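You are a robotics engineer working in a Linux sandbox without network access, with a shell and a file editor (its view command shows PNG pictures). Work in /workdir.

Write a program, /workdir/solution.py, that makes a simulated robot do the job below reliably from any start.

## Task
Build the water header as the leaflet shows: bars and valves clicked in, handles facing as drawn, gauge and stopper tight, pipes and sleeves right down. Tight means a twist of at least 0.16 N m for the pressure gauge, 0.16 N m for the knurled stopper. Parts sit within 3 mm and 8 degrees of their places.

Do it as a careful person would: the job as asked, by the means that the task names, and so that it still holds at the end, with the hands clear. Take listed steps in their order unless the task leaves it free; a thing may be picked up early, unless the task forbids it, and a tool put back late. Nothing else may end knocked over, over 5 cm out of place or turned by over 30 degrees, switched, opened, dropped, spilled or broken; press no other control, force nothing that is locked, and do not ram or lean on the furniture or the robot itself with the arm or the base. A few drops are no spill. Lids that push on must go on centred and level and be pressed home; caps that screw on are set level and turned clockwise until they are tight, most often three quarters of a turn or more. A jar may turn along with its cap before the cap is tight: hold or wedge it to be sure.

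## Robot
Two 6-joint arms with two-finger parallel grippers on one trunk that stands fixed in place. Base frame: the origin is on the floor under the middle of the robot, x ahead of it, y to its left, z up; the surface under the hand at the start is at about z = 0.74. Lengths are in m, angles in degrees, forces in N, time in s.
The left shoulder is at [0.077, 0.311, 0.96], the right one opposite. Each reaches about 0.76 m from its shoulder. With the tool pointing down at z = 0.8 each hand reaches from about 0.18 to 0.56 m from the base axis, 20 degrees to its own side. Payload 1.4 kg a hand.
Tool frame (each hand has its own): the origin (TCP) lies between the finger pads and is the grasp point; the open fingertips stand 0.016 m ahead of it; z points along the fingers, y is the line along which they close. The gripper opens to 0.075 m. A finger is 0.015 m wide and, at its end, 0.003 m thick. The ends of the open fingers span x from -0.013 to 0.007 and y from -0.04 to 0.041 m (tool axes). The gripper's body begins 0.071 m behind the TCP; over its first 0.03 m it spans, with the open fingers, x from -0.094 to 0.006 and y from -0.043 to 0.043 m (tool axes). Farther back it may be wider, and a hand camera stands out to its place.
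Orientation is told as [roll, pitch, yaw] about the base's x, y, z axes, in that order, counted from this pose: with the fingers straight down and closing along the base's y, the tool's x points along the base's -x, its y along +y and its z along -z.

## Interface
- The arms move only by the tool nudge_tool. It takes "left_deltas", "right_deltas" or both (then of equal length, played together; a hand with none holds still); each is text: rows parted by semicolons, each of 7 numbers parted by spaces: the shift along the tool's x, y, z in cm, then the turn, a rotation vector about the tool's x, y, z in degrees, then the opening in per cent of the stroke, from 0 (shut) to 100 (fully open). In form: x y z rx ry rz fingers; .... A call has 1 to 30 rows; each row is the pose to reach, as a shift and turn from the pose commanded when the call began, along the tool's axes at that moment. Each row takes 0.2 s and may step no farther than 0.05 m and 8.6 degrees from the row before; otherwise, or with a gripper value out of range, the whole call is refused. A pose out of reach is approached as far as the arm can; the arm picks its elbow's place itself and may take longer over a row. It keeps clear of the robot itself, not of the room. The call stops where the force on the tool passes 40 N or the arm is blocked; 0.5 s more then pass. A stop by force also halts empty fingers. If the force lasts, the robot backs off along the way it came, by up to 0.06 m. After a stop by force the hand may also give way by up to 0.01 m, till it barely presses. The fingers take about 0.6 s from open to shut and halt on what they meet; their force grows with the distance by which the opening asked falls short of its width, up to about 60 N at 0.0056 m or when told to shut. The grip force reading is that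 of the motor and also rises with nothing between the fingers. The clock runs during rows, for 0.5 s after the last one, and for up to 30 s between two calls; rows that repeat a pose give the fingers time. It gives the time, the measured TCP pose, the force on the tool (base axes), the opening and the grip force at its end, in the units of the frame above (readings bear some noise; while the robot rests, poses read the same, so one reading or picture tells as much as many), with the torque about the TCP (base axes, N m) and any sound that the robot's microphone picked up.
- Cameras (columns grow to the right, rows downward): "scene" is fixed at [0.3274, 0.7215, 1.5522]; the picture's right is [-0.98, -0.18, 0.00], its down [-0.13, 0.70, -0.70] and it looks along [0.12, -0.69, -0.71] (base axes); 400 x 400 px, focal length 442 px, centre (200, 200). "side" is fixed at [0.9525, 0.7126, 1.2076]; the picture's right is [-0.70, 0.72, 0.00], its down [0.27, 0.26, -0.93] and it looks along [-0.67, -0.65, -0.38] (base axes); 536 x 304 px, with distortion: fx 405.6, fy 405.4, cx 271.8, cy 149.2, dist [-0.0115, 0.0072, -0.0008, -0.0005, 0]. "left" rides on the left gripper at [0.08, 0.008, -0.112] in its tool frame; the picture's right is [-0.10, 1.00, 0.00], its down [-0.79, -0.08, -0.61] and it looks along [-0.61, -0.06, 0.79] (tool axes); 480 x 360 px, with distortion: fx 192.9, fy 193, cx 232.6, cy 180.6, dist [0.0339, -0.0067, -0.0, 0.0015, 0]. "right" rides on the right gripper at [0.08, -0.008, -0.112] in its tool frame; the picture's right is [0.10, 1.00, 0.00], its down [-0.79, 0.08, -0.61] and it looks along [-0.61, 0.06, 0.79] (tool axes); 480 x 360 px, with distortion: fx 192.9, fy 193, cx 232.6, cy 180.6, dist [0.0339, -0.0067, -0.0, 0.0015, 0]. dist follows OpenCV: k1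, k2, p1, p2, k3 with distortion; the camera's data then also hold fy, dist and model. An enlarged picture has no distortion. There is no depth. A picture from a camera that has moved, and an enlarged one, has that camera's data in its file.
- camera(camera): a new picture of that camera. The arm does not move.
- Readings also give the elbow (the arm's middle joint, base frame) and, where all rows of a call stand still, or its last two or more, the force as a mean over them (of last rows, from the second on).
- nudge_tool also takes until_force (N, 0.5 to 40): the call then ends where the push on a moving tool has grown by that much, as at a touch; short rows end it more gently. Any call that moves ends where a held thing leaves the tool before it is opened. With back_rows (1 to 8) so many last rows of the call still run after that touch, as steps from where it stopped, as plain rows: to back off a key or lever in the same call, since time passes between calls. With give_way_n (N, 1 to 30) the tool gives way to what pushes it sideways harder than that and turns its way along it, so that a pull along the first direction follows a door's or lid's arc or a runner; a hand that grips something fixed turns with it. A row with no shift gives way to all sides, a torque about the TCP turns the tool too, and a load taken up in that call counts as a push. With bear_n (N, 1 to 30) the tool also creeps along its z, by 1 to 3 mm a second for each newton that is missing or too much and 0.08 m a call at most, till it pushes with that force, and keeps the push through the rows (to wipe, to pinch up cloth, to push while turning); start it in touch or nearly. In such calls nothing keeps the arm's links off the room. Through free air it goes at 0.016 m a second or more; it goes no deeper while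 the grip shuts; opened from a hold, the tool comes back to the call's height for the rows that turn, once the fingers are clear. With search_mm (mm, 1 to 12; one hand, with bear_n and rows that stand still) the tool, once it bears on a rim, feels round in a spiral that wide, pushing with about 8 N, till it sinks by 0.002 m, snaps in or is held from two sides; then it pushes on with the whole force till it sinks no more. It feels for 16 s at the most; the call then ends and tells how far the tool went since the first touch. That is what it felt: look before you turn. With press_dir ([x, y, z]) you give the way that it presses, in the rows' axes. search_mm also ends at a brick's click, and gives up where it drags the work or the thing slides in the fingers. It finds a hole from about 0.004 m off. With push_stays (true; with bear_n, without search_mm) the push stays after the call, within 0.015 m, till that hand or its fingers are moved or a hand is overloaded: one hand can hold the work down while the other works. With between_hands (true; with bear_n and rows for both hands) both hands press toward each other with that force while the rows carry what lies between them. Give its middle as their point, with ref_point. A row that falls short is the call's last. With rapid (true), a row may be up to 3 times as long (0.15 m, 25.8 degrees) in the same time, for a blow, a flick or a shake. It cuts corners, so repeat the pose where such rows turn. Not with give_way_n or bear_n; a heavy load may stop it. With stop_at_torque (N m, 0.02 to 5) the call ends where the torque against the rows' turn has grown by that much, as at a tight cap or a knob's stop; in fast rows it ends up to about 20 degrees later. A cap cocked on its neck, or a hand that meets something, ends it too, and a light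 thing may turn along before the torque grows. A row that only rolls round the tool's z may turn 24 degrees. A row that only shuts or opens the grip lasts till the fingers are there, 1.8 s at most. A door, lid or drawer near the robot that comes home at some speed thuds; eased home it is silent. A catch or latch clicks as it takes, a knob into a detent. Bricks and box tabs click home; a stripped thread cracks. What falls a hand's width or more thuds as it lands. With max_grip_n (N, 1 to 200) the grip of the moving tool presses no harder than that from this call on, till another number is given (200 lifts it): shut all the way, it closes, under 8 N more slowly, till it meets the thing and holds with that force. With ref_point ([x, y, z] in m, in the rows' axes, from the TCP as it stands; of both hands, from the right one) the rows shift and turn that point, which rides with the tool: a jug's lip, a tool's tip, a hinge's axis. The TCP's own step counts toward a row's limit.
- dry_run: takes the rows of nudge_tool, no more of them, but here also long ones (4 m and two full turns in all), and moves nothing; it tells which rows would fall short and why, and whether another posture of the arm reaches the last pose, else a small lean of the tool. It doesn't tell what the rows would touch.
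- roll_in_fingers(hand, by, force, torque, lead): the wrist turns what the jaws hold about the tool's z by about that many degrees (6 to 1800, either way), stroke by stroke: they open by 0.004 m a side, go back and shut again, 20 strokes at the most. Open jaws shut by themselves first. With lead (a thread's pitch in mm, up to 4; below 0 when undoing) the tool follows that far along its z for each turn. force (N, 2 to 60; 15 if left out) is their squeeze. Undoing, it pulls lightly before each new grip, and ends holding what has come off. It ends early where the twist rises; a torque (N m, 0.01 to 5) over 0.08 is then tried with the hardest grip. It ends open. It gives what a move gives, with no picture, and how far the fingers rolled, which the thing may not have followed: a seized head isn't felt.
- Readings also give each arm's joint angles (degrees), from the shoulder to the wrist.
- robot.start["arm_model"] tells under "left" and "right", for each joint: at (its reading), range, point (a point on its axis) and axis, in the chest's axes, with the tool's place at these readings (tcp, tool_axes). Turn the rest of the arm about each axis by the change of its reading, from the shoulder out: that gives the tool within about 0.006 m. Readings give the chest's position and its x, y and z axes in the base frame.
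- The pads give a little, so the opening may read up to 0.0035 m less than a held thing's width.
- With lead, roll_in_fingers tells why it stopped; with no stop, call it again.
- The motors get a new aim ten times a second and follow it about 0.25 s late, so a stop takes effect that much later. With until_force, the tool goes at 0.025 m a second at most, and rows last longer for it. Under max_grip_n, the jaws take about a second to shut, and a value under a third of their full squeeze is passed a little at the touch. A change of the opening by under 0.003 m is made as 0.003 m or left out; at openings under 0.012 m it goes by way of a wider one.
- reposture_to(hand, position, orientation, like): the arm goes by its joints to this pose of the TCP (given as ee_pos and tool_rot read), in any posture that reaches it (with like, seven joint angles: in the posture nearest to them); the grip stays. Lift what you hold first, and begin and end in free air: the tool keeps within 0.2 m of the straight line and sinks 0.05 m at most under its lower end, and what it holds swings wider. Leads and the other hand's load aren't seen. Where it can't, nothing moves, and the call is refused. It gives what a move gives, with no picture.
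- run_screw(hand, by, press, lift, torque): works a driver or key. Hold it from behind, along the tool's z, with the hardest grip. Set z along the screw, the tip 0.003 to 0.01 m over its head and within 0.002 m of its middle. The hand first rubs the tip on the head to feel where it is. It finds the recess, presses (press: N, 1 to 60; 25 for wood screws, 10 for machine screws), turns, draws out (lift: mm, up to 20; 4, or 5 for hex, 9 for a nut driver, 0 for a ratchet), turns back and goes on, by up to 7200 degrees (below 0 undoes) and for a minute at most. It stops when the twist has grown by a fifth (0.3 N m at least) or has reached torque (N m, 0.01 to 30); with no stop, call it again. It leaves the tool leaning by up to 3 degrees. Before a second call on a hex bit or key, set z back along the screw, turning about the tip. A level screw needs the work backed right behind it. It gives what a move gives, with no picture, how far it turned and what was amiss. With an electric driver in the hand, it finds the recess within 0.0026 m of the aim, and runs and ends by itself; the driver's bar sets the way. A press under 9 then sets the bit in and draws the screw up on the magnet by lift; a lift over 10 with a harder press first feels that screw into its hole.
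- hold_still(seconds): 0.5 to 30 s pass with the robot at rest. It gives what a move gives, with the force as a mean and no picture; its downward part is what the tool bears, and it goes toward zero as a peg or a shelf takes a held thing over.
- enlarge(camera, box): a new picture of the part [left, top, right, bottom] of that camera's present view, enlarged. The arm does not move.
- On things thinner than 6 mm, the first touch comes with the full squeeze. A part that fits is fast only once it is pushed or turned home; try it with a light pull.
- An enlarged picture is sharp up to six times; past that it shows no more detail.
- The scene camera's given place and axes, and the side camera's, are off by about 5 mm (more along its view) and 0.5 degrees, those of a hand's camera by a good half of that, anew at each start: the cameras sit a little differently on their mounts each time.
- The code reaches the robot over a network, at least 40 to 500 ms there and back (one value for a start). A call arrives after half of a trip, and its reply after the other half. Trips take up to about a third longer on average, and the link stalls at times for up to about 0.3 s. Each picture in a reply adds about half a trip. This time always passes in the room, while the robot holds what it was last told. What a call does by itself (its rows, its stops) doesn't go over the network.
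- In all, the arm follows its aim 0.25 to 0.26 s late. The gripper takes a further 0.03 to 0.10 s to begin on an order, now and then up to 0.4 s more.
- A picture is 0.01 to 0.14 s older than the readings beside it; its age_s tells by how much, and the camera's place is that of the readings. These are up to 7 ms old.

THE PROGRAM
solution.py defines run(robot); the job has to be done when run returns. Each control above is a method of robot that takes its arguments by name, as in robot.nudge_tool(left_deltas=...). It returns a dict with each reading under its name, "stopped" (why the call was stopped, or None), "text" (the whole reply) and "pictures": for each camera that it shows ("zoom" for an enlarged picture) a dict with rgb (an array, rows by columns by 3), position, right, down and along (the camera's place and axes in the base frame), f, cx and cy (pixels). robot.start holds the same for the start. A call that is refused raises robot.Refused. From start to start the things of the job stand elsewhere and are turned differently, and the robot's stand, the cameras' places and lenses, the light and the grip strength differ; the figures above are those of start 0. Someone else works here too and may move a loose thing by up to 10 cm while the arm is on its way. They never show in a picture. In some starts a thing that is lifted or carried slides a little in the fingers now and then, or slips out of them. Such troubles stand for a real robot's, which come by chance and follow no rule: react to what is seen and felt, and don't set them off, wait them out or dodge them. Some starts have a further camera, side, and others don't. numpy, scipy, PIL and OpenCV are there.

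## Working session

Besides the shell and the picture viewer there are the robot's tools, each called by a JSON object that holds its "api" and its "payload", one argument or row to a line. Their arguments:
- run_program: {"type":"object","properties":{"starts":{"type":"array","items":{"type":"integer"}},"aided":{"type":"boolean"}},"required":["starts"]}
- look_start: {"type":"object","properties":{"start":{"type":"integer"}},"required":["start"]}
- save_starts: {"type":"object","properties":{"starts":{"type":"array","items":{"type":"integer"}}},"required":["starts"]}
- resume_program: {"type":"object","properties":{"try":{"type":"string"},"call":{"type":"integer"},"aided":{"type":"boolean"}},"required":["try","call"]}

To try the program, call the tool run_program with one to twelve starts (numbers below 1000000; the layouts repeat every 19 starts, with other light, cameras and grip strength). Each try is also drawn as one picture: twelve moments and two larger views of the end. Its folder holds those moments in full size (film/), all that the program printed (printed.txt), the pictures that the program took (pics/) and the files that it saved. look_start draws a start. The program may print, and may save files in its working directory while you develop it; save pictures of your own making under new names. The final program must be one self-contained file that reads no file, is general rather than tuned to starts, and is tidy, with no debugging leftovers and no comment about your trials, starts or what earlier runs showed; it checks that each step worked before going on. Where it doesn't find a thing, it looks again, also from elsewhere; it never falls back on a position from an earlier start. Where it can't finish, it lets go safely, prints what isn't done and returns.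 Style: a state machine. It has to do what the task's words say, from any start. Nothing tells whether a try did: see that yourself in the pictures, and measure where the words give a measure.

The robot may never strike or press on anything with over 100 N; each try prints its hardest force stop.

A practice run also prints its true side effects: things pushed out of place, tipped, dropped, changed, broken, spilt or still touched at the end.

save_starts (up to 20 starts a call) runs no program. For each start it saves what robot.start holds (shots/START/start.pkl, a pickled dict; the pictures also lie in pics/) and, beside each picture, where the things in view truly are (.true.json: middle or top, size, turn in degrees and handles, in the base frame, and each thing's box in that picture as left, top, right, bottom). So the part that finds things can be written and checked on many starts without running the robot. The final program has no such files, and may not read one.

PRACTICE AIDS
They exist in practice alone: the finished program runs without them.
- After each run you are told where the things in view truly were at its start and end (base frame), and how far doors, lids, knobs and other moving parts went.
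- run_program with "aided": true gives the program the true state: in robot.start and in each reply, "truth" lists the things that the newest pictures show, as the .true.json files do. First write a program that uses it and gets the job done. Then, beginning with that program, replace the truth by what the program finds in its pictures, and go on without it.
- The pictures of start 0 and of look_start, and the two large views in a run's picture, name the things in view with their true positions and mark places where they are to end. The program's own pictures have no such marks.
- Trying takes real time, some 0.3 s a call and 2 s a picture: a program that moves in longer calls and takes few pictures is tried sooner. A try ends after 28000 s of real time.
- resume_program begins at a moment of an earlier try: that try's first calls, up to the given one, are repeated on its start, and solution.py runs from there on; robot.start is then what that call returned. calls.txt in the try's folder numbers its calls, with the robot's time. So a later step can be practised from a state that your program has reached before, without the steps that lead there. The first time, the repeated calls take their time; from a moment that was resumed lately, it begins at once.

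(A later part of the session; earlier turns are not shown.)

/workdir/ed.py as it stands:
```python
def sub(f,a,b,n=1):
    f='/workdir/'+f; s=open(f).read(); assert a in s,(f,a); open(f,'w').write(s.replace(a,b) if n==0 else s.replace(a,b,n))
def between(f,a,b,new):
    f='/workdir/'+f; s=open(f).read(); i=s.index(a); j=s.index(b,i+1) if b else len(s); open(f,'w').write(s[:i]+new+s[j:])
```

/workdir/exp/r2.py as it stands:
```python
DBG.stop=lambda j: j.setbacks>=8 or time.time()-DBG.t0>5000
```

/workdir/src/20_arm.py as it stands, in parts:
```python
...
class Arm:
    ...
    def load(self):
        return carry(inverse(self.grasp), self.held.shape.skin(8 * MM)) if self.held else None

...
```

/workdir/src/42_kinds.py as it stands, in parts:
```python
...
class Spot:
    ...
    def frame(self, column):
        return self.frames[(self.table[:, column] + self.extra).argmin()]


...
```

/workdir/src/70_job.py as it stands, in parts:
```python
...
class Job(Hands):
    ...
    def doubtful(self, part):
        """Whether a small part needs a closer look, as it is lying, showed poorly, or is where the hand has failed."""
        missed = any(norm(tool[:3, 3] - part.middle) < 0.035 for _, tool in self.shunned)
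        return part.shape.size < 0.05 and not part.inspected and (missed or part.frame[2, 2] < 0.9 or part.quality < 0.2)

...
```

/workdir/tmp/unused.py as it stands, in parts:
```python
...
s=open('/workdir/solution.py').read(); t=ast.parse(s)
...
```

```bash
cd /workdir; cat src/50_chart.py; sed -n 1,140p src/42_kinds.py
```

```text
# ---------------------------------------------------------------- charting the bench


class Chart(Cell):
    """Finds the things on the bench in the views of a survey."""

    def __init__(self, robot):
        super().__init__(robot)
        self.board, self.furniture, self.views = None, {}, []

    def learn_tint(self, arm, views):
        """Takes the colour of the bare strip of bench before the robot."""
        strip = np.c_[RNG.uniform([0.22, -0.45], [0.36, 0.5], (900, 2)), np.full(900, BENCH_Z)]
        colours = []
        for view in views:
            pixels = view.project(strip)[0]
            columns, rows = pixels[view.shows(pixels)].astype(int).T
            colours.append(view.rgb[rows, columns])
        arm.tint = np.median(colour_features(np.vstack(colours)), 0)
        for view in views:
            view.adapt(arm.tint)

    @contextmanager
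    def recalling(self, views):
        """Thinks of the arms, for a while, as standing where they stood for some views."""
        now = [(arm, arm.q, arm.width) for arm in self.arms]
        for view in views:
            self.recall(view)
        yield
        for arm, q, arm.width in now:
            arm.take(q)

    def review(self, views, searches=1):
        for view in views:
            with self.recalling([view]):
                self.fit([view], searches)

    def trial(self, views, frame):
        """Fits a board and both hands to views; gives the board and what would be learnt, but keeps nothing."""
        board, before = Body("board", BOARD, frame, doubt(20, 0.01, 0.01, 4)), self.memory()
        self.things.append(board)
        with self.recalling(views):
            self.fit_once(views, 4, 0.3)
        self.things.pop()
        learnt = self.memory()
        self.remember(before)
        return board, learnt

    def find_board(self, views):
        """Finds the board with one view of each arm; it then anchors everything else."""
        region = np.array([[0.35, -0.2], [0.7, 0.2]])
        frames = [frame for view in 2 * views for frame in Finder([view]).hunt_flat(BOARD, region)[:3]]
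        boards = [self.trial(views, frame)[0] for frame in frames]
        if not any(board.support > 0.5 for board in boards):
            raise Setback("the board isn't in sight")
        board, learnt = self.trial(views, max(boards, key=lambda board: board.support ** 3 * board.seen).frame)
        self.remember(learnt)
        self.board, board.cov = board, None
        self.things += [board, Body("rack", RACK, board.frame)]

    def best(self, finder, name, shape, frames, cov, ground=None):
        """Fits a shape to the edges from each of some frames; gives the body that suits edges and colours best."""
        bodies = [Body(name, shape, frame, cov) for frame in frames]
        for body in bodies:
            views = sorted(finder.views, key=lambda view: -view.sight(body))[:6]
            Fit(views, self.things + [body], [body]).run(2).commit()
            self.rate(body, finder, ground)
        return max(bodies, key=lambda body: body.merit, default=None)

    def rate(self, body, finder, ground):
        """Quality tells how well a body suits the pictures; merit also counts how much of them it accounts for."""
        if body.shape.flat:
            body.merit = body.quality = finder.score(body.frame[None], body.shape.swatches)[0][0] * body.support
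        else:
            total, area = finder.cover(body, self.things)
            fault = ground.fault(body.shape, body.frame) if ground else 0
            body.quality = total / (area + 300) * body.support * max(1 - fault, 0)
            body.merit = body.quality * np.sqrt(area) * (1.15 if body.frame[2, 2] > 0.95 else 1)

    def finder(self, views):
        finder = Finder([view.still() for view in views])
        for body in self.things:
            if body.shape.crisp.any():
                finder.explain(body)
        return finder

    def region(self, low=(-9, -9), high=(9, 9)):
        """A part of the bench, given from the board's middle."""
        return self.board.frame[:2, 3] + np.clip([low, high], *BENCH_SPAN)

    def front_places(self):
        """Points on the strip of bench before the board."""
        return np.array(list(product(self.board.frame[0, 3] - [0.245, 0.2, 0.155], np.arange(-0.24, 0.25, 0.08), [BENCH_Z])))

    def find_furniture(self, views):
        """Finds the leaflet and the trays, which are turned no more than a little."""
        self.find_flat(views, "leaflet", LEAFLET, self.region((0.08, -0.25), (9, 0.25)))
        self.find_flat(views, "pipe tray", PIPE_TRAY, self.region((-0.22, 0.22), (0.15, 0.48)))
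        self.find_flat(views, "parts tray", PARTS_TRAY, self.region((-0.22, -0.48), (0.15, -0.22)))

    def find_flat(self, views, name, shape, region):
        """Finds a piece of furniture in a region; the first time, the pipes help to tell their tray."""
        finder, before = self.finder(views), [self.furniture[name].frame] if name in self.furniture else []
        sought = FULL_PIPE_TRAY if shape is PIPE_TRAY and not before else shape
        body = self.best(finder, name, sought, before + list(finder.hunt_flat(sought, region)), doubt(8, 0.01, 0.01, 3))
        if body is None:
            raise Setback("the %s isn't in sight" % name)
        body.shape, self.furniture[name] = shape, body
        self.things.append(body)

    def missing(self, names=KINDS):
        """The names of the parts that haven't been found, one for each."""
        found = [body.name for body in self.things]
        return [name for name in names for _ in range(KINDS[name].count - found.count(name))]

    def recoloured(self, finder, ground, valve, cov):
        """The better of a valve and one of the other colour in its place, whose handle may point to any side."""
        name, frames = LOOKALIKES[valve.name], valve.frame @ SPINS
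        frame = frames[finder.score(frames, KINDS[name].shape.swatches)[0].argmax()]
        return max(valve, self.best(finder, name, KINDS[name].shape, [frame], cov, ground), key=lambda body: body.merit)

    def candidates(self, finder, ground, name, region):
        """The best body of a kind at each likely place, until there are enough good ones; a bar is tried on all its sides."""
        shape, bodies, cov = KINDS[name].shape, [], doubt(2, 2, 5, 5)
        for _, seeds in zip(range(10), finder.places(shape, region)):
            body = self.best(finder, name, shape, finder.hunt(shape, ground, seeds), cov, ground)
            if shape.long and body.quality > 0.1:
                body = self.best(finder, name, shape, body.frame @ pose(axes=shape.postures), cov, ground)
            bodies.append(self.recoloured(finder, ground, body, cov) if name in LOOKALIKES else body)
            good = [body for body in bodies if body.quality > 0.27 and body.name == name]
            if len(good) and len(finder.distinct(shape, np.array([b.frame for b in good]), 9)) >= len(self.missing([name])):
                break
        return bodies

    @staticmethod
    def settle(body, ground):
        """Stands a nearly upright part right up, and lifts a small one out of the ground."""
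        shape = body.shape
        if shape.reversible and body.frame[2, 2] < 0:
            body.frame = body.frame @ KINDS[body.name].twins[-1]
        if body.frame[2, 2] > np.cos((14 if shape.reversible else 6) * DEG) and shape.size < 0.05:
            body.frame = turned(body.frame, turn_vector(turn_onto(body.frame[:3, 2], Z)), body.middle)
            body.cov = doubt(1, 0.7, 0.5, 2)
        gap = ground.gaps(shape, body.frame[None], ground.low)[0][0]
        if -5 * MM < gap < (3 * MM if shape.reversible else 0):
            body.frame = shifted(body.frame, -gap * Z)

    def find_parts(self, views, region):
        """Finds the parts that are missing: the big before the small, and the plain cases first."""
        finder, ground, names, pool = self.finder(views), Ground(self.things), list(KINDS), []
        rounds = ((names[:2], 0.2, 0), (names[2:4], 0.2, 0), (names[4:], 0.17, 0), (names, 0.13, 1), (names, 0.09, 0))
        for group, least, finder.colour_rank in rounds:
            for name in dict.fromkeys(self.missing(group)):
                pool += self.candidates(finder, ground, name, region)
            while True:
                open_ones = [body for body in pool if body.quality > least and body.name in self.missing(group)]
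                if not open_ones:
                    break
                chosen = max(open_ones, key=lambda body: body.merit)
                self.settle(chosen, ground)
                self.things.append(chosen)
                finder.explain(chosen)
                pool.remove(chosen)
                for body in pool:
                    if norm(body.middle - chosen.middle) < body.shape.size + chosen.shape.size:
                        self.rate(body, finder, ground)
# ---------------------------------------------------------------- the parts and how they are held

LIFT, SAG = 40 * MM, 9 * MM
SPINS = spun(np.arange(24) * 15 * DEG)


@dataclass(frozen=True)
class Fitting:
    """How a part goes into its seat.

    depth: from the mouth to home; play: how far it may be off at the mouth;
    levers: how much its turns about x, y and z count toward that; pushes: the forces to try.
    """
    depth: float
    play: float
    levers: tuple
    pushes: tuple = ()
    threaded: bool = False


@dataclass
class Kind:
    """A kind of part.

    holds: the places to grip, as rows of y, z, width, opening and depth in the fingers (mm), and a cost;
    they are round, but those at z = 0 are the top and the bottom of a bar;
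    lean: how far from upright it may be let go and still right itself.
    """
    shape: Shape
    count: int
    weight: float
    squeeze: float
    holds: tuple
    lean: float
    fitting: Fitting

    @cached_property
    def grips(self):
        """Tool frames in the part's frame that touch it with the pads alone, with their widths, openings and costs."""
        tilts = np.arange(-180, 180, 5) if self.shape.round else np.r_[-120:20:10, 20:60:5, 60:121:10]
        spins, found = SPINS[:1] if self.shape.round else SPINS, []
        flats = pose(axes=turn(np.outer([-1, 1], np.pi / 2 * Y)))[:, None] @ SPINS[6::12]
        for y, z, width, opening, depth, cost in np.array(self.holds) * [MM, MM, MM, MM, MM, 1]:
            frames = leaning(0 * Z, 0.0, tilts * DEG) @ pose([4 * MM - depth / 4, 0, -depth])
            frames = shifted((spins if z else flats).reshape(-1, 1, 4, 4) @ frames, [0, y, z]).reshape(-1, 4, 4)
            shut, ajar, wide = np.hstack([self.leeways(batch, width, opening) for batch in batches(frames, 40)])
            costs = cost + 1.5 * np.clip(1 - np.minimum(ajar, wide) / (3.8 * MM), 0, 1) + 3 * np.clip(1 - shut / (2.5 * MM), 0, 1)
            keep = np.minimum(shut, wide) > 0
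            found.append((frames[keep], np.full(keep.sum(), width), np.full(keep.sum(), opening), costs[keep]))
        return tuple(map(np.concatenate, zip(*found)))

    def leeways(self, grips, width, opening):
        """For each grip, how far the hand stays clear when shut (of all that is wider than the hold), ajar and open."""
        jaws = Scene([Body("", FINGERS[side], pose(side * width / 2 * Y)) for side in (-1, 1)] + [Body("", PALM, pose())])
        points, own = carry(inverse(grips), self.shape.skin(2.5 * MM)), Scene([Body("", self.shape, pose())])
        gaps, wider = np.ones(points.shape[:2]), (abs(points[..., 1]) > width / 2 + 0.5 * MM) | (points[..., 2] < -0.04)
        gaps[wider] = jaws.distance(points[wider])
        return [gaps.min(1)] + [own.distance(carry(grips, hand_probes(gap)[:, :3])).min(1) for gap in (width + 8 * MM, opening)]

    def rough_grips(self, frame):
        """The same for a part that lies at a frame, with level jaws from any side; it may shift in them as they shut."""
        tools, found = leaning(0 * Z, *np.mgrid[0:360:15, 0:51:10].reshape(2, -1) * DEG), []
        for twin, hold, depth, aside in product(self.twins[::len(SPINS)], self.holds, (9, 12.5), (-2, 1, 4)):
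            y, z, width = np.array(hold[:3]) * MM
            grips = pose(carry(twin, [0, y, z]), frame[:3, :3].T) @ tools @ pose(np.array([aside, 0, -depth]) * MM)
            ahead, across, along = np.moveaxis(carry(inverse(grips), self.shape.skin(2.5 * MM)), -1, 0)
            between = (along < 17 * MM) & (ahead < 8 * MM) & (ahead > 0.8 * along - 21 * MM)
            spans = 2 * (abs(across) * between).max(1)
            costs = 1 + 0.2 * abs(spans - width) / MM + 0.3 * abs(aside - 1) + 0.2 * (depth - 9)
            rows = grips, np.minimum(spans, width), np.ceil(spans / (3 * MM) + 2.3) * 3 * MM, costs
            found.append([column[abs(spans - width) < 11 * MM] for column in rows])
        return tuple(map(np.concatenate, zip(*found)))

    @cached_property
    def twins(self):
        """The frames, told in the part's own, in which it fills the same room; upside down ones come last."""
        if self.shape.reversible:
            return np.concatenate([SPINS, turned(SPINS, np.pi * Y, self.shape.middle)])
        return SPINS if self.shape.round else SPINS[:1]


CLIP = Fitting(18.5 * MM, 0.8 * MM, (0.02, 0.012, 0.09), (14, 22, 28, 34, 40))
THREAD = Fitting(10 * MM, 0.5 * MM, (0.015, 0.015, 0.002), threaded=True)
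PORT = Fitting(12.8 * MM, 0.5 * MM, (0.012, 0.012, 0.008), (10, 18, 24, 30, 36))
BARB = Fitting(19.8 * MM, 0.6 * MM, (0.012, 0.012, 0.002), (8, 14, 20))
SLIDE = Fitting(79.7 * MM, 0.28 * MM, (0.005, 0.005, 0.002))
COLD_HOLDS = ((-15, 25, 24.1, 40, 9, 0), (35, 25, 24.1, 40, 9, 0.7), (10, 0, 28, 44, 14, 0.5), (-45, 0, 28, 44, 9, 2))
HOT_HOLDS = ((10, 25, 24.1, 40, 9, 0), (60, 25, 24.1, 40, 9, 3), (-20, 0, 28, 44, 9, 0.5))
VALVE_HOLDS = ((0, 41, 23.8, 39, 3, 0), (0, 43, 23.8, 39, 9, 0.5), (0, 60, 11.2, 27, 9, 1.5), (0, 58, 11.2, 22, 12, 3),
               (0, 5, 15.8, 29, 11.5, 2), (0, 45, 23.8, 35, 12, 3))
PIPE_HOLDS = ((0, 40, 15.8, 32, 0, 0), (0, 62, 15.8, 32, 3, 0.3), (0, 62, 15.8, 27, 12, 2.5))
GAUGE_HOLDS = ((0, 32, 47.1, 62, 4, 0), (0, 33, 47.1, 62, 9, 0.5), (0, 26, 47.1, 62, 9, 2))
STOPPER_HOLDS = ((0, 24, 29.2, 45, 6, 0), (0, 24, 29.2, 45, 10, 0.5), (0, 22.5, 29.2, 41, 12, 2.5),
                 (0, 17.5, 29.2, 43, 11, 2.5))
SLEEVE_HOLDS = ((0, 12, 19.1, 34, 10, 0), (0, 9, 19.1, 34, 11.5, 0.5), (0, 8, 19.1, 30, 12.5, 2.5))
KINDS = {"cold bar": Kind(BARS[BLUE], 1, 5.4, 200, COLD_HOLDS, 20 * DEG, CLIP),
         "hot bar": Kind(BARS[RED], 1, 4.5, 200, HOT_HOLDS, 20 * DEG, CLIP),
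         "blue pipe": Kind(PIPES[BLUE], 3, 0.1, 40, PIPE_HOLDS, 0, BARB),
         "red pipe": Kind(PIPES[RED], 2, 0.1, 40, PIPE_HOLDS, 0, BARB),
         "blue valve": Kind(VALVES[BLUE], 3, 0.8, 200, VALVE_HOLDS, 0, PORT),
         "red valve": Kind(VALVES[RED], 2, 0.8, 200, VALVE_HOLDS, 0, PORT),
         "gauge": Kind(GAUGE, 1, 0.8, 45, GAUGE_HOLDS, 0, THREAD),
         "stopper": Kind(STOPPER, 1, 0.5, 45, STOPPER_HOLDS, 0, THREAD),
         "sleeve": Kind(SLEEVE, 5, 0.1, 25, SLEEVE_HOLDS, 22 * DEG, SLIDE)}
LOOKALIKES = {"blue valve": "red valve", "red valve": "blue valve"}


class Seat:
    """A place for a part, on the board or on the part in another seat; stage is its step in the leaflet.

    fast: the part has clicked or is tight, or needs neither; done: nothing more is to be tried here.
    """

    PATIENCE = 3

    def __init__(self, name, stage, base, place):
        self.name, self.stage, self.base, self.place = name, stage, base, pose(np.array(place) * MM)
        self.fitting, self.failures, self.tried = KINDS[name].fitting, 0, False
        self.vacate()

    def vacate(self):
        self.part, self.done, self.retries = None, False, 0
        self.undo()

    def undo(self):
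        self.fast = self.fitting in (BARB, SLIDE)

    @property
    def chain(self):
        """This seat and those that bear it, from the board up."""
        return (self.base.chain if isinstance(self.base, Seat) else []) + [self]

    @property
    def pivot(self):
        """The middle of the port in which a valve, with all that it carries, has a little play."""
        return carry(self.chain[1].home, 6 * MM * Z)

    @property
    def carrier(self):
        return self.base.part if isinstance(self.base, Seat) else self.base
```

```bash
cd /workdir; sed -n 140,421p src/42_kinds.py
```

```text
        return self.base.part if isinstance(self.base, Seat) else self.base

    @property
    def ready(self):
        return not isinstance(self.base, Seat) or self.base.done

    @property
    def home(self):
        return self.carrier.frame @ self.place

    def sunk(self, depth):
        """The frame of a part that has gone so far into the mouth."""
        return self.home @ pose((self.fitting.depth - depth) * Z)

    def target(self, part, depth):
        """Where a part should be when it is so far in; a round one may keep its spin."""
        return self.sunk(depth) @ spun(self.spin(part.frame) * part.shape.round)

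    def depth(self, part):
        return -carry(inverse(self.sunk(0)), part.frame[:3, 3])[2]

    def aside(self, part):
        return norm(carry(inverse(self.home), part.frame[:3, 3])[:2])

    def spin(self, frame):
        """How far a frame is turned about the seat's axis."""
        axes = self.home[:3, :3].T @ frame[:3, :3]
        return np.arctan2(axes[1, 0] - axes[0, 1], axes[0, 0] + axes[1, 1])

    def entered(self, part):
        return self.depth(part) > 3 * MM and self.aside(part) < 2.5 * MM

    @property
    def filled(self):
        """Whether its part is seen to be right down, upright and facing as it should."""
        part = self.part
        return (self.entered(part) and self.depth(part) > self.fitting.depth - 1.6 * MM
                and angle_between(part.frame[:3, 2], Z) < 6.5 * DEG
                and (part.shape.round or abs(self.spin(part.frame)) < 5.5 * DEG))

    @property
    def perched(self):
        """Whether a bar lies with one end on top of its clip."""
        return self.fitting is CLIP and abs(self.part.frame[2, 1]) > np.sin(3 * DEG)

    @property
    def jammed(self):
        """Whether a part that has just been pushed won't get home from where it is."""
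        short = self.fitting.depth - self.depth(self.part)
        if self.fitting is BARB:
            return short > 8 * MM
        last_try = self.retries + 1 >= self.PATIENCE
        return self.perched or (last_try and not self.fast and (self.fitting is PORT or short > 3 * MM))

    @property
    def overhang(self):
        """How far the middle of a pipe stands aside of its valve's port."""
        return (self.part.middle - self.pivot) * [1, 1, 0] if self.fitting is BARB else np.zeros(3)

    @property
    def sound(self):
        return self.fast and self.filled and norm(self.overhang) < 2 * MM

    def judge(self):
        """Settles, after a look, whether there is more to do here; a part that is down isn't tried for ever."""
        if self.depth(self.part) < self.fitting.depth - 3 * MM:
            self.undo()
        self.failures, self.retries = self.failures + (not self.sound), self.retries + 1
        self.done = self.sound or (self.filled and self.retries >= self.PATIENCE)


def leaflet(board):
    """The seats in the order of the leaflet's steps; within a step the rear row comes first."""
    seats = []
    for colour, bar, plug, hue in ((RED, "hot bar", "stopper", "red"), (BLUE, "cold bar", "gauge", "blue")):
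        clips = Seat(bar, 1, board, (BAR_ROW[colour], 0, BAR_SEAT[colour] + 13.5))
        seats += [clips, Seat(plug, 2, clips, (0, 30 - BAR_HALF[colour], 18))]
        for y in port_places(colour):
            port = Seat(hue + " valve", 3, clips, (0, y, 15))
            barb = Seat(hue + " pipe", 4, port, (0, 0, 47.4))
            seats += [port, barb, Seat("sleeve", 5, barb, (0, 0, 0))]
    return sorted(seats, key=lambda seat: seat.stage)


@dataclass
class Move:
    """An arm takes a part, thought of as being at the frame start, by a grip, and brings it to the frame end.

    stand is the frame in which the part comes to rest on the bench; it is None if the move ends in the seat.
    cost is that of the part's whole way; risk is that of taking it.
    """
    cost: float
    risk: float
    rough: bool
    arm: Arm
    part: Body
    start: np.ndarray
    grip: np.ndarray
    width: float
    opening: float
    end: np.ndarray
    stand: np.ndarray


class Spot:
    """Frames at which a part may be taken or let go, and what that costs for each arm and grip."""

    def __init__(self, planner, frames, extra=0.0, stand=None, exact=False):
        self.planner, self.frames, self.extra, self.stand = planner, frames, extra, stand
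        self.assess(exact)

    def assess(self, exact):
        self.exact, self.table = exact, self.planner.costs(self.frames, exact)
        self.giving = (self.table + np.reshape(self.extra, (-1, 1))).min(0)
        self.taking = self.table[:len(self.planner.spins)].min(0)

    def frame(self, column):
        return self.frames[(self.table[:, column] + self.extra).argmin()]


class Planner:
    """Chooses the arms, the grips and the stopovers on the bench that take a part to its seat."""

    STOPOVER, ROUGH = 4.0, False

    def __init__(self, cell, part, shunned, without=()):
        self.cell, self.part, self.kind, self.shunned = cell, part, KINDS[part.name], shunned
        self.scene, self.turning = Scene([body for body in cell.things if body is not part and body not in without]), False
        self.grips, self.twins = self.kind.grips, self.kind.twins

    @property
    def spins(self):
        return self.twins[:len(SPINS)]

    def costs(self, frames, exact):
        """For each frame of the part, the cost of each arm's grips; unless exact, only the bench is in the way."""
        grips, _, openings, costs = self.grips
        table = np.full((len(frames), len(self.cell.arms), len(grips)), np.inf)
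        for opening in np.unique(openings):
            rows, columns = np.nonzero((frames[:, 2, :3] @ grips[:, :3, 2].T < -0.25) & (openings == opening))
            tools, probes = frames[rows] @ grips[columns], hand_probes(opening)
            above = np.concatenate([(ups @ probes[:, :3].T - probes[:, 3]).min(1) for ups in batches(tools[:, 2, :3], 1000)])
            above += tools[:, 2, 3] - BENCH_Z
            for i, arm in enumerate(self.cell.arms):
                some = np.nonzero(above > 0)[0]
                cost = self.grip_costs(arm, tools[some], above[some], opening if exact else None)
                table[rows[some], i, columns[some]] = cost + costs[columns[some]]
        return table.reshape(len(frames), -1)

    def grip_costs(self, arm, tools, room, opening):
        q = arm.model.joints(tools)
        free = slack(q)
        if opening:
            free = np.minimum(free, slack(arm.model.joints(shifted(tools, LIFT * Z))) + 2 * DEG)
            for frames in (tools, shifted(tools, LIFT / 2 * Z)):
                some = (free > 5 * DEG) & (room > 0)
                room[some] = np.minimum(room[some], clearances(arm, frames[some], opening, self.scene, None, SAG * self.turning))
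        cost = (4 * np.clip(1 - room / (9 * MM), 0, 1) ** 2 + 4 * np.clip(1 - free / (25 * DEG), 0, 1) ** 2
                + (1 + tools[:, 2, 2]) + 0.3 * abs(q[:, 4:]).sum(1))
        for other, tool in self.shunned:
            if other is arm and len(tools):
                gaps = difference(tools, tool)
                cost += 3 * (norm(gaps[:, :3]) < 0.03) * np.clip(1 - norm(gaps[:, 3:]) / (30 * DEG), 0, 1)
        return np.where((free > 5 * DEG) & (room > 0), cost, np.inf)

    def stations(self, posture, leans):
        """Free places on the bench before the board where the part can rest in a posture, and be let go with leans."""
        shape, twins, spots = self.kind.shape, self.spins, []
        axes = np.concatenate([pose(axes=posture) @ twins @ pose(axes=turn(lean * Y)) for lean in leans])
        axes = shifted(axes, np.outer(-carry(axes, shape.hull)[..., 2].min(1), Z))
        extra = np.repeat(1.0 * np.array(leans, bool), len(twins))
        for place in self.cell.front_places():
            for spin in SPINS[:1] if shape.round and posture[2, 2] > 0.9 else SPINS[::2]:
                frames = shifted(spin @ axes, place)
                points = carry(frames[0], shape.skin(8 * MM)) * [1, 1, 0] + (BENCH_Z + 0.02) * Z
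                if within(points, self.cell.region()).all() and self.scene.distance(points).min() > 0.019:
                    spots.append(Spot(self, frames, extra, frames[0]))
        return spots

    def stopovers(self, frame):
        """The stations for the part when upright, when it lies as it does at a frame, and on its side if that is upside down."""
        lean, postures = self.kind.lean, self.kind.shape.postures
        present = postures[(postures[:, 2] @ frame[2, :3]).argmax()]
        spots = self.stations(np.eye(3), (0, lean, -lean) if lean else (0,))
        for posture, limit in ((present, 0.9), (postures[1], -0.9)):
            if present[2, 2] < limit:
                spots += self.stations(posture, (0,))
        return spots

    def goal(self, seat, depth):
        """The spot at which the hand has the part so deep in its seat.

        It counts double, as the work is done there; a hand that leans far pushes poorly, and its camera is dazzled.
        """
        self.turning = seat.fitting.threaded
        spot = Spot(self, seat.sunk(depth) @ self.spins, exact=True)
        if self.turning:
            spot.table = np.mean([np.roll(spot.table, i, 0) for i in range(-1, 4)], 0)
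        tilts = np.tile(angle_between(self.grips[0][:, :3, 2], -Z), len(self.cell.arms))
        weakness = 6 * np.maximum(tilts / (25 * DEG) - (1.4 if seat.fitting.pushes else 1.9), 0) ** 2
        spot.table, self.turning = 2 * spot.table + weakness, False
        spot.giving = spot.table.min(0)
        return spot

    def start(self):
        return Spot(self, self.part.frame @ self.twins, exact=True)

    def move(self, seat):
        """The first move on the cheapest way to a seat, or to the bench if there is none; None if there is no way."""
        start = self.start()
        taking = start.giving
        ends = [] if seat is None else [self.goal(seat, 8 * MM if seat.fitting is SLIDE else seat.fitting.depth)]
        direct = min([(taking + end.giving).min() for end in ends], default=np.inf)
        spots = self.stopovers(self.part.frame) if direct > self.STOPOVER + 3 and np.isfinite(taking).any() else []
        while True:
            cost, column, way = self.cheapest(taking, spots, ends or spots)
            if not np.isfinite(cost):
                return None
            if all(spot.exact for spot in way):
                break
            for spot in way:
                if not spot.exact:
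                    spot.assess(True)
        return self.made(cost, taking[column], column, start.frame(column), way[0])

    def made(self, cost, risk, column, start, spot):
        side, index = divmod(column, len(self.grips[0]))
        grip, width, opening, _ = (values[index] for values in self.grips)
        return Move(cost, risk, self.ROUGH, self.cell.arms[side], self.part, start, grip, width, opening,
                    spot.frame(column), spot.stand)

    def regrip(self, seat):
        """A move that takes hold of a part that is in its seat but not home; None if there is none."""
        goal = self.goal(seat, seat.depth(self.part))
        column, twins, cost = goal.giving.argmin(), self.part.frame @ self.spins, goal.giving.min()
        start = twins[norm(difference(twins, goal.frame(column))[:, 3:]).argmin()]
        return self.made(cost, 0, column, start, goal) if np.isfinite(cost) else None

    def retreat(self, move):
        """A move that is under way, changed to end at a free place on the bench, or else where it began.

        The part is put down in a posture in which it rests if the hand can do that, and else as it hangs.
        """
        self.grips = tuple(np.array([value]) for value in (move.arm.grasp, move.width, move.opening, 0))
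        column = self.cell.arms.index(move.arm)
        for spots in (self.stopovers(move.start), self.stations(move.part.frame[:3, :3], (0,))):
            for spot in sorted(spots, key=lambda spot: spot.giving[column])[:12]:
                spot.assess(True)
                if spot.giving[column] < 9:
                    return replace(move, end=spot.frame(column), stand=spot.stand)
        return replace(move, end=move.start, stand=move.start)

    def cheapest(self, taking, spots, ends):
        """The cost, the first grip and the spots of the cheapest way with three stopovers at most."""
        if not ends:
            return np.inf, 0, []
        table = np.array([end.giving for end in ends])
        ahead, ways = table.min(0), [[ends[i]] for i in table.argmin(0)]
        takings, givings = np.array([spot.taking for spot in spots]), np.array([spot.giving for spot in spots])
        for _ in range(3 if spots else 0):
            onward = takings + ahead
            table = givings + onward.min(1)[:, None] + self.STOPOVER
            nexts, better = onward.argmin(1), table.min(0) < ahead
            ways = [[spots[i]] + ways[nexts[i]] if gain else way for i, gain, way in zip(table.argmin(0), better, ways)]
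            ahead = np.minimum(ahead, table.min(0))
        column = (taking + ahead).argmin()
        return (taking + ahead)[column], column, ways[column]


class Fetcher(Planner):
    """Plans to take a part that is hemmed in by a rough grip, and to lay it down in the open."""

    ROUGH = True

    def __init__(self, cell, part, shunned):
        super().__init__(cell, part, shunned)
        self.grips, self.twins = self.kind.rough_grips(part.frame), SPINS[:1]
        costs = self.costs(part.frame[None], True).reshape(len(cell.arms), -1).min(0)
        self.grips = tuple(values[np.argsort(costs)[:40]] for values in self.grips)

    def stopovers(self, frame):
        return self.stations(frame[:3, :3], (0,))
```

```bash
cd /workdir; sed -n 1,132p src/00_head.py; awk 'length > 130 {print FILENAME": "FNR": "length}' src/*; cat build.py
```

```text
"""Builds the water header of the leaflet with two arms and their hand cameras.

Every thing on the bench has a simple solid model. The models are fitted to the
edges in the pictures, which tells where the parts, the board and the hands
truly are. A state machine then takes the parts through the leaflet's steps.
"""
from contextlib import contextmanager, suppress
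from copy import copy
from dataclasses import dataclass, replace
from enum import Enum
from functools import cached_property
from itertools import chain, combinations, islice, product, zip_longest

import numpy as np
import cv2
from scipy.spatial import ConvexHull
from scipy.spatial.transform import Rotation

MM = 0.001
DEG = np.pi / 180
HANDS = ("left", "right")
X, Y, Z = np.eye(3)
BENCH_Z = 0.74
RNG = np.random.default_rng(0)


# ---------------------------------------------------------------- poses

def norm(v):
    return np.sqrt((np.asarray(v) ** 2).sum(-1))


def unit(v):
    return np.asarray(v) / np.maximum(norm(v), 1e-12)[..., None]


def batches(rows, size):
    """Rows in runs no longer than a size, so that the arrays made from them stay small."""
    return np.array_split(rows, len(rows) // size + 1)


def turn(vector):
    """Rotation matrices of rotation vectors."""
    angle = norm(vector)[..., None, None]
    skew = np.cross(np.eye(3), unit(vector)[..., None, :])
    return np.eye(3) + np.sin(angle) * skew + (1 - np.cos(angle)) * skew @ skew


def turn_vector(matrix):
    return Rotation.from_matrix(matrix.reshape(-1, 3, 3)).as_rotvec().reshape(matrix.shape[:-1])


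def transposed(matrix):
    return np.swapaxes(matrix, -1, -2)


def turn_onto(a, b):
    """The shortest rotation that takes direction a to direction b."""
    axis = np.cross(a, b)
    return turn(unit(axis) * np.arctan2(norm(axis), (a * b).sum(-1))[..., None])


def angle_between(a, b):
    return np.arctan2(norm(np.cross(a, b)), (a * b).sum(-1))


def wrap(angle):
    return (angle + np.pi) % (2 * np.pi) - np.pi


def pose(place=(0, 0, 0), axes=np.eye(3)):
    place, axes = np.asarray(place, float), np.asarray(axes)
    out = np.zeros(np.broadcast_shapes(place.shape[:-1], axes.shape[:-2]) + (4, 4))
    out[..., :3, :3], out[..., :3, 3], out[..., 3, 3] = axes, place, 1
    return out


def spun(angle):
    return pose(axes=turn(np.multiply.outer(angle, Z)))


def inverse(frame):
    return np.linalg.inv(frame)


def carry(frame, points):
    """Points given in a frame, told in that frame's parent."""
    points = np.asarray(points, float)
    if points.ndim == 1:
        return frame[..., :3, :3] @ points + frame[..., :3, 3]
    return points @ transposed(frame[..., :3, :3]) + frame[..., None, :3, 3]


def shifted(frame, shift):
    return pose(shift) @ frame


def twist_about(twist, centre):
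    """The motion that turns by twist[3:] about a centre and shifts by twist[:3]."""
    axes = turn(twist[..., 3:])
    return pose(centre + twist[..., :3] - (axes @ centre[..., None])[..., 0], axes)


def turned(frame, vector, centre):
    vector = np.asarray(vector, float)
    return twist_about(np.concatenate([0 * vector, vector], -1), centre) @ frame


def difference(new, old):
    """Shift and turn from one pose to another, in base axes."""
    return np.concatenate([(new - old)[..., :3, 3], turn_vector(new[..., :3, :3] @ transposed(old[..., :3, :3]))], -1)


def blend(a, b, share):
    step = difference(b, a) * np.asarray(share)[..., None]
    return pose(a[:3, 3] + step[..., :3], turn(step[..., 3:]) @ a[:3, :3])


def twist_pose(twist):
    return pose(twist[..., :3], turn(twist[..., 3:]))


def doubt(across, up, lean, spin):
    """Covariance of a pose from its spreads in mm and degrees."""
    return np.diag(np.r_[np.array([across, across, up]) * MM, np.array([lean, lean, spin]) * DEG] ** 2)


def turned_doubt(cov, axes):
    both = np.kron(np.eye(2), axes)
    return both @ cov @ both.T


"""build.py [extra.py ...] -> solution.py = src/*.py (+ debug + extras)"""
import sys, glob
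parts=[open(f).read().rstrip('\n') for f in sorted(glob.glob('/workdir/src/*.py'))]
if len(sys.argv)>1:
    parts.append(open('/workdir/debug.py').read())
    parts+=[open(f).read() for f in sys.argv[1:] if f!='-']
s='\n\n\n'.join(parts)+'\n'
compile(s,'solution.py','exec'); open('/workdir/solution.py','w').write(s); print(len(s.splitlines()),'lines')
```

```bash
cd /workdir; cat > tmp/e.py <<'EOF'
from ed import sub
sub('src/70_job.py', '''        """Whether a small part needs a closer look, as it is lying, showed poorly, or is where the hand has failed."""''',
 '''        """Whether a small part needs a closer look, as it isn't upright, showed poorly, or is where the hand has failed."""''')
sub('src/70_job.py', "(missed or part.frame[2, 2] < 0.9 or part.quality < 0.2)", "(missed or part.frame[2, 2] < 0.98 or part.quality < 0.2)")
EOF
PYTHONPATH=. python tmp/e.py; awk 'length > 130 {print FILENAME": "FNR": "length}' src/*; python build.py; python tmp/unused.py
cat > tmp/leaf.py <<'EOF'
import pickle, cv2, numpy as np
ims=[]
for n in range(19):
    start, shots = pickle.load(open('data/sv/%d.pkl'%n,'rb'))
    z=[s for s in shots if s[0]=='leafzoom']
    if not z: 
        print(n,'none'); continue
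    p=z[0][2]; rgb=p['rgb']
    if not isinstance(rgb,np.ndarray) or rgb.ndim==1: rgb=cv2.imdecode(np.frombuffer(rgb,np.uint8),1)
    print(n,len(z),rgb.shape)
    ims.append(cv2.resize(rgb,(400,300),interpolation=cv2.INTER_AREA))
while len(ims)%4: ims.append(0*ims[0])
m=np.vstack([np.hstack(ims[i:i+4]) for i in range(0,len(ims),4)])
cv2.imwrite('tmp/m.png',m)
EOF
python tmp/leaf.py
```

```text
3075 lines
once: []
attr stored never loaded: []
longest line 130 lines 3075
['            print("setback:", setback)', '        print("not done: " + ", ".join(undone) if undone else "the header is built")']
0 1 (358, 480, 3)
1 1 (358, 480, 3)
2 1 (358, 480, 3)
3 1 (358, 480, 3)
4 1 (358, 480, 3)
5 1 (358, 480, 3)
6 1 (358, 480, 3)
7 1 (358, 480, 3)
8 1 (358, 480, 3)
9 1 (358, 480, 3)
10 1 (358, 480, 3)
11 1 (358, 480, 3)
12 1 (358, 480, 3)
13 1 (358, 480, 3)
14 1 (358, 480, 3)
15 1 (358, 480, 3)
16 1 (358, 480, 3)
17 1 (358, 480, 3)
18 1 (358, 480, 3)
```

View /workdir/tmp/m.png

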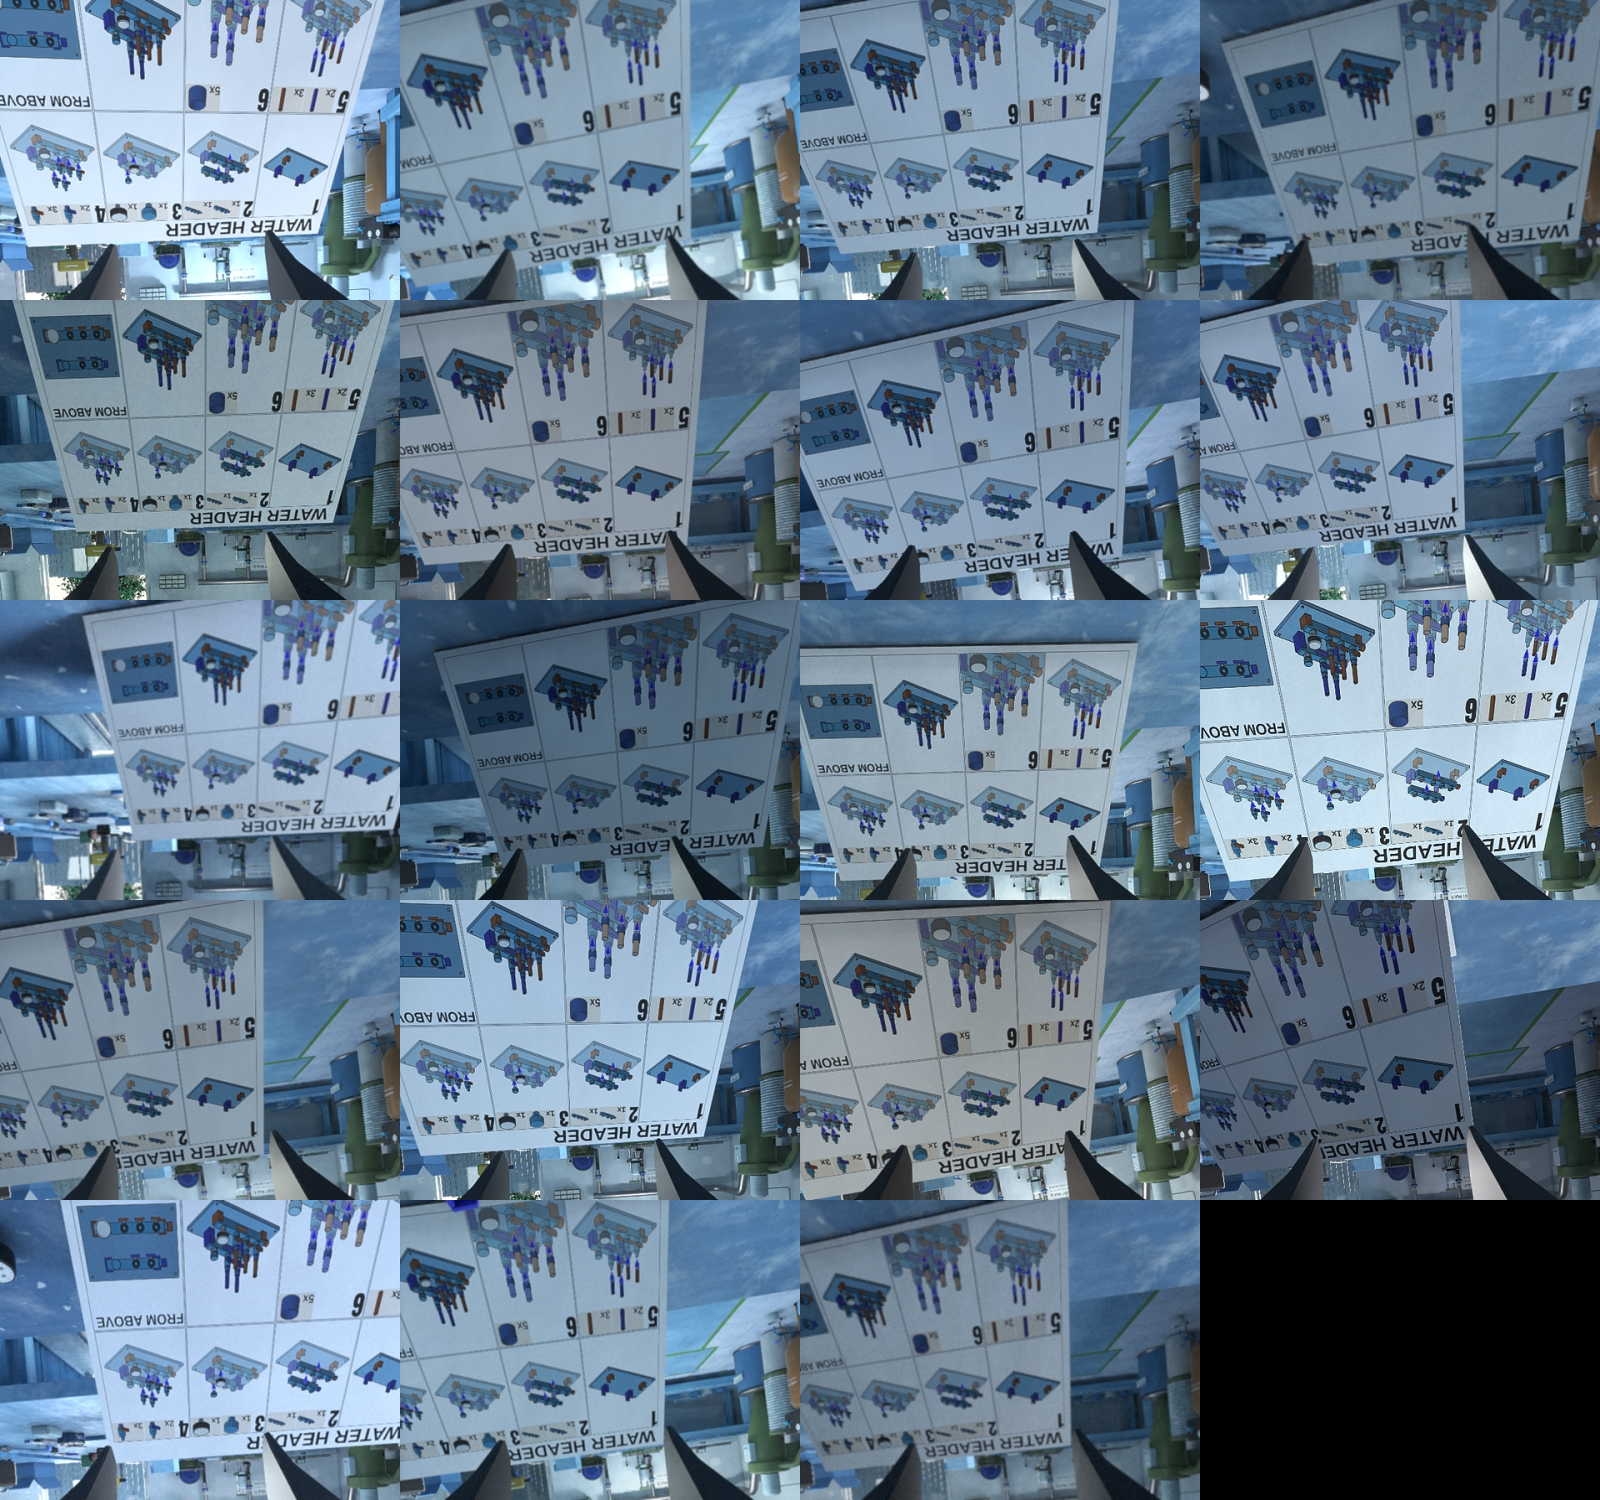

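```bash
cd /workdir; mkdir -p bak/059; cp src/* bak/059/; cp solution.py bak/059_solution.py; python build.py exp/r2.py; df -h /workdir | tail -1; du -sh runs
```

```text
3218 lines
/dev/vda        252G   20G   62G  25% /
18G	runs
```

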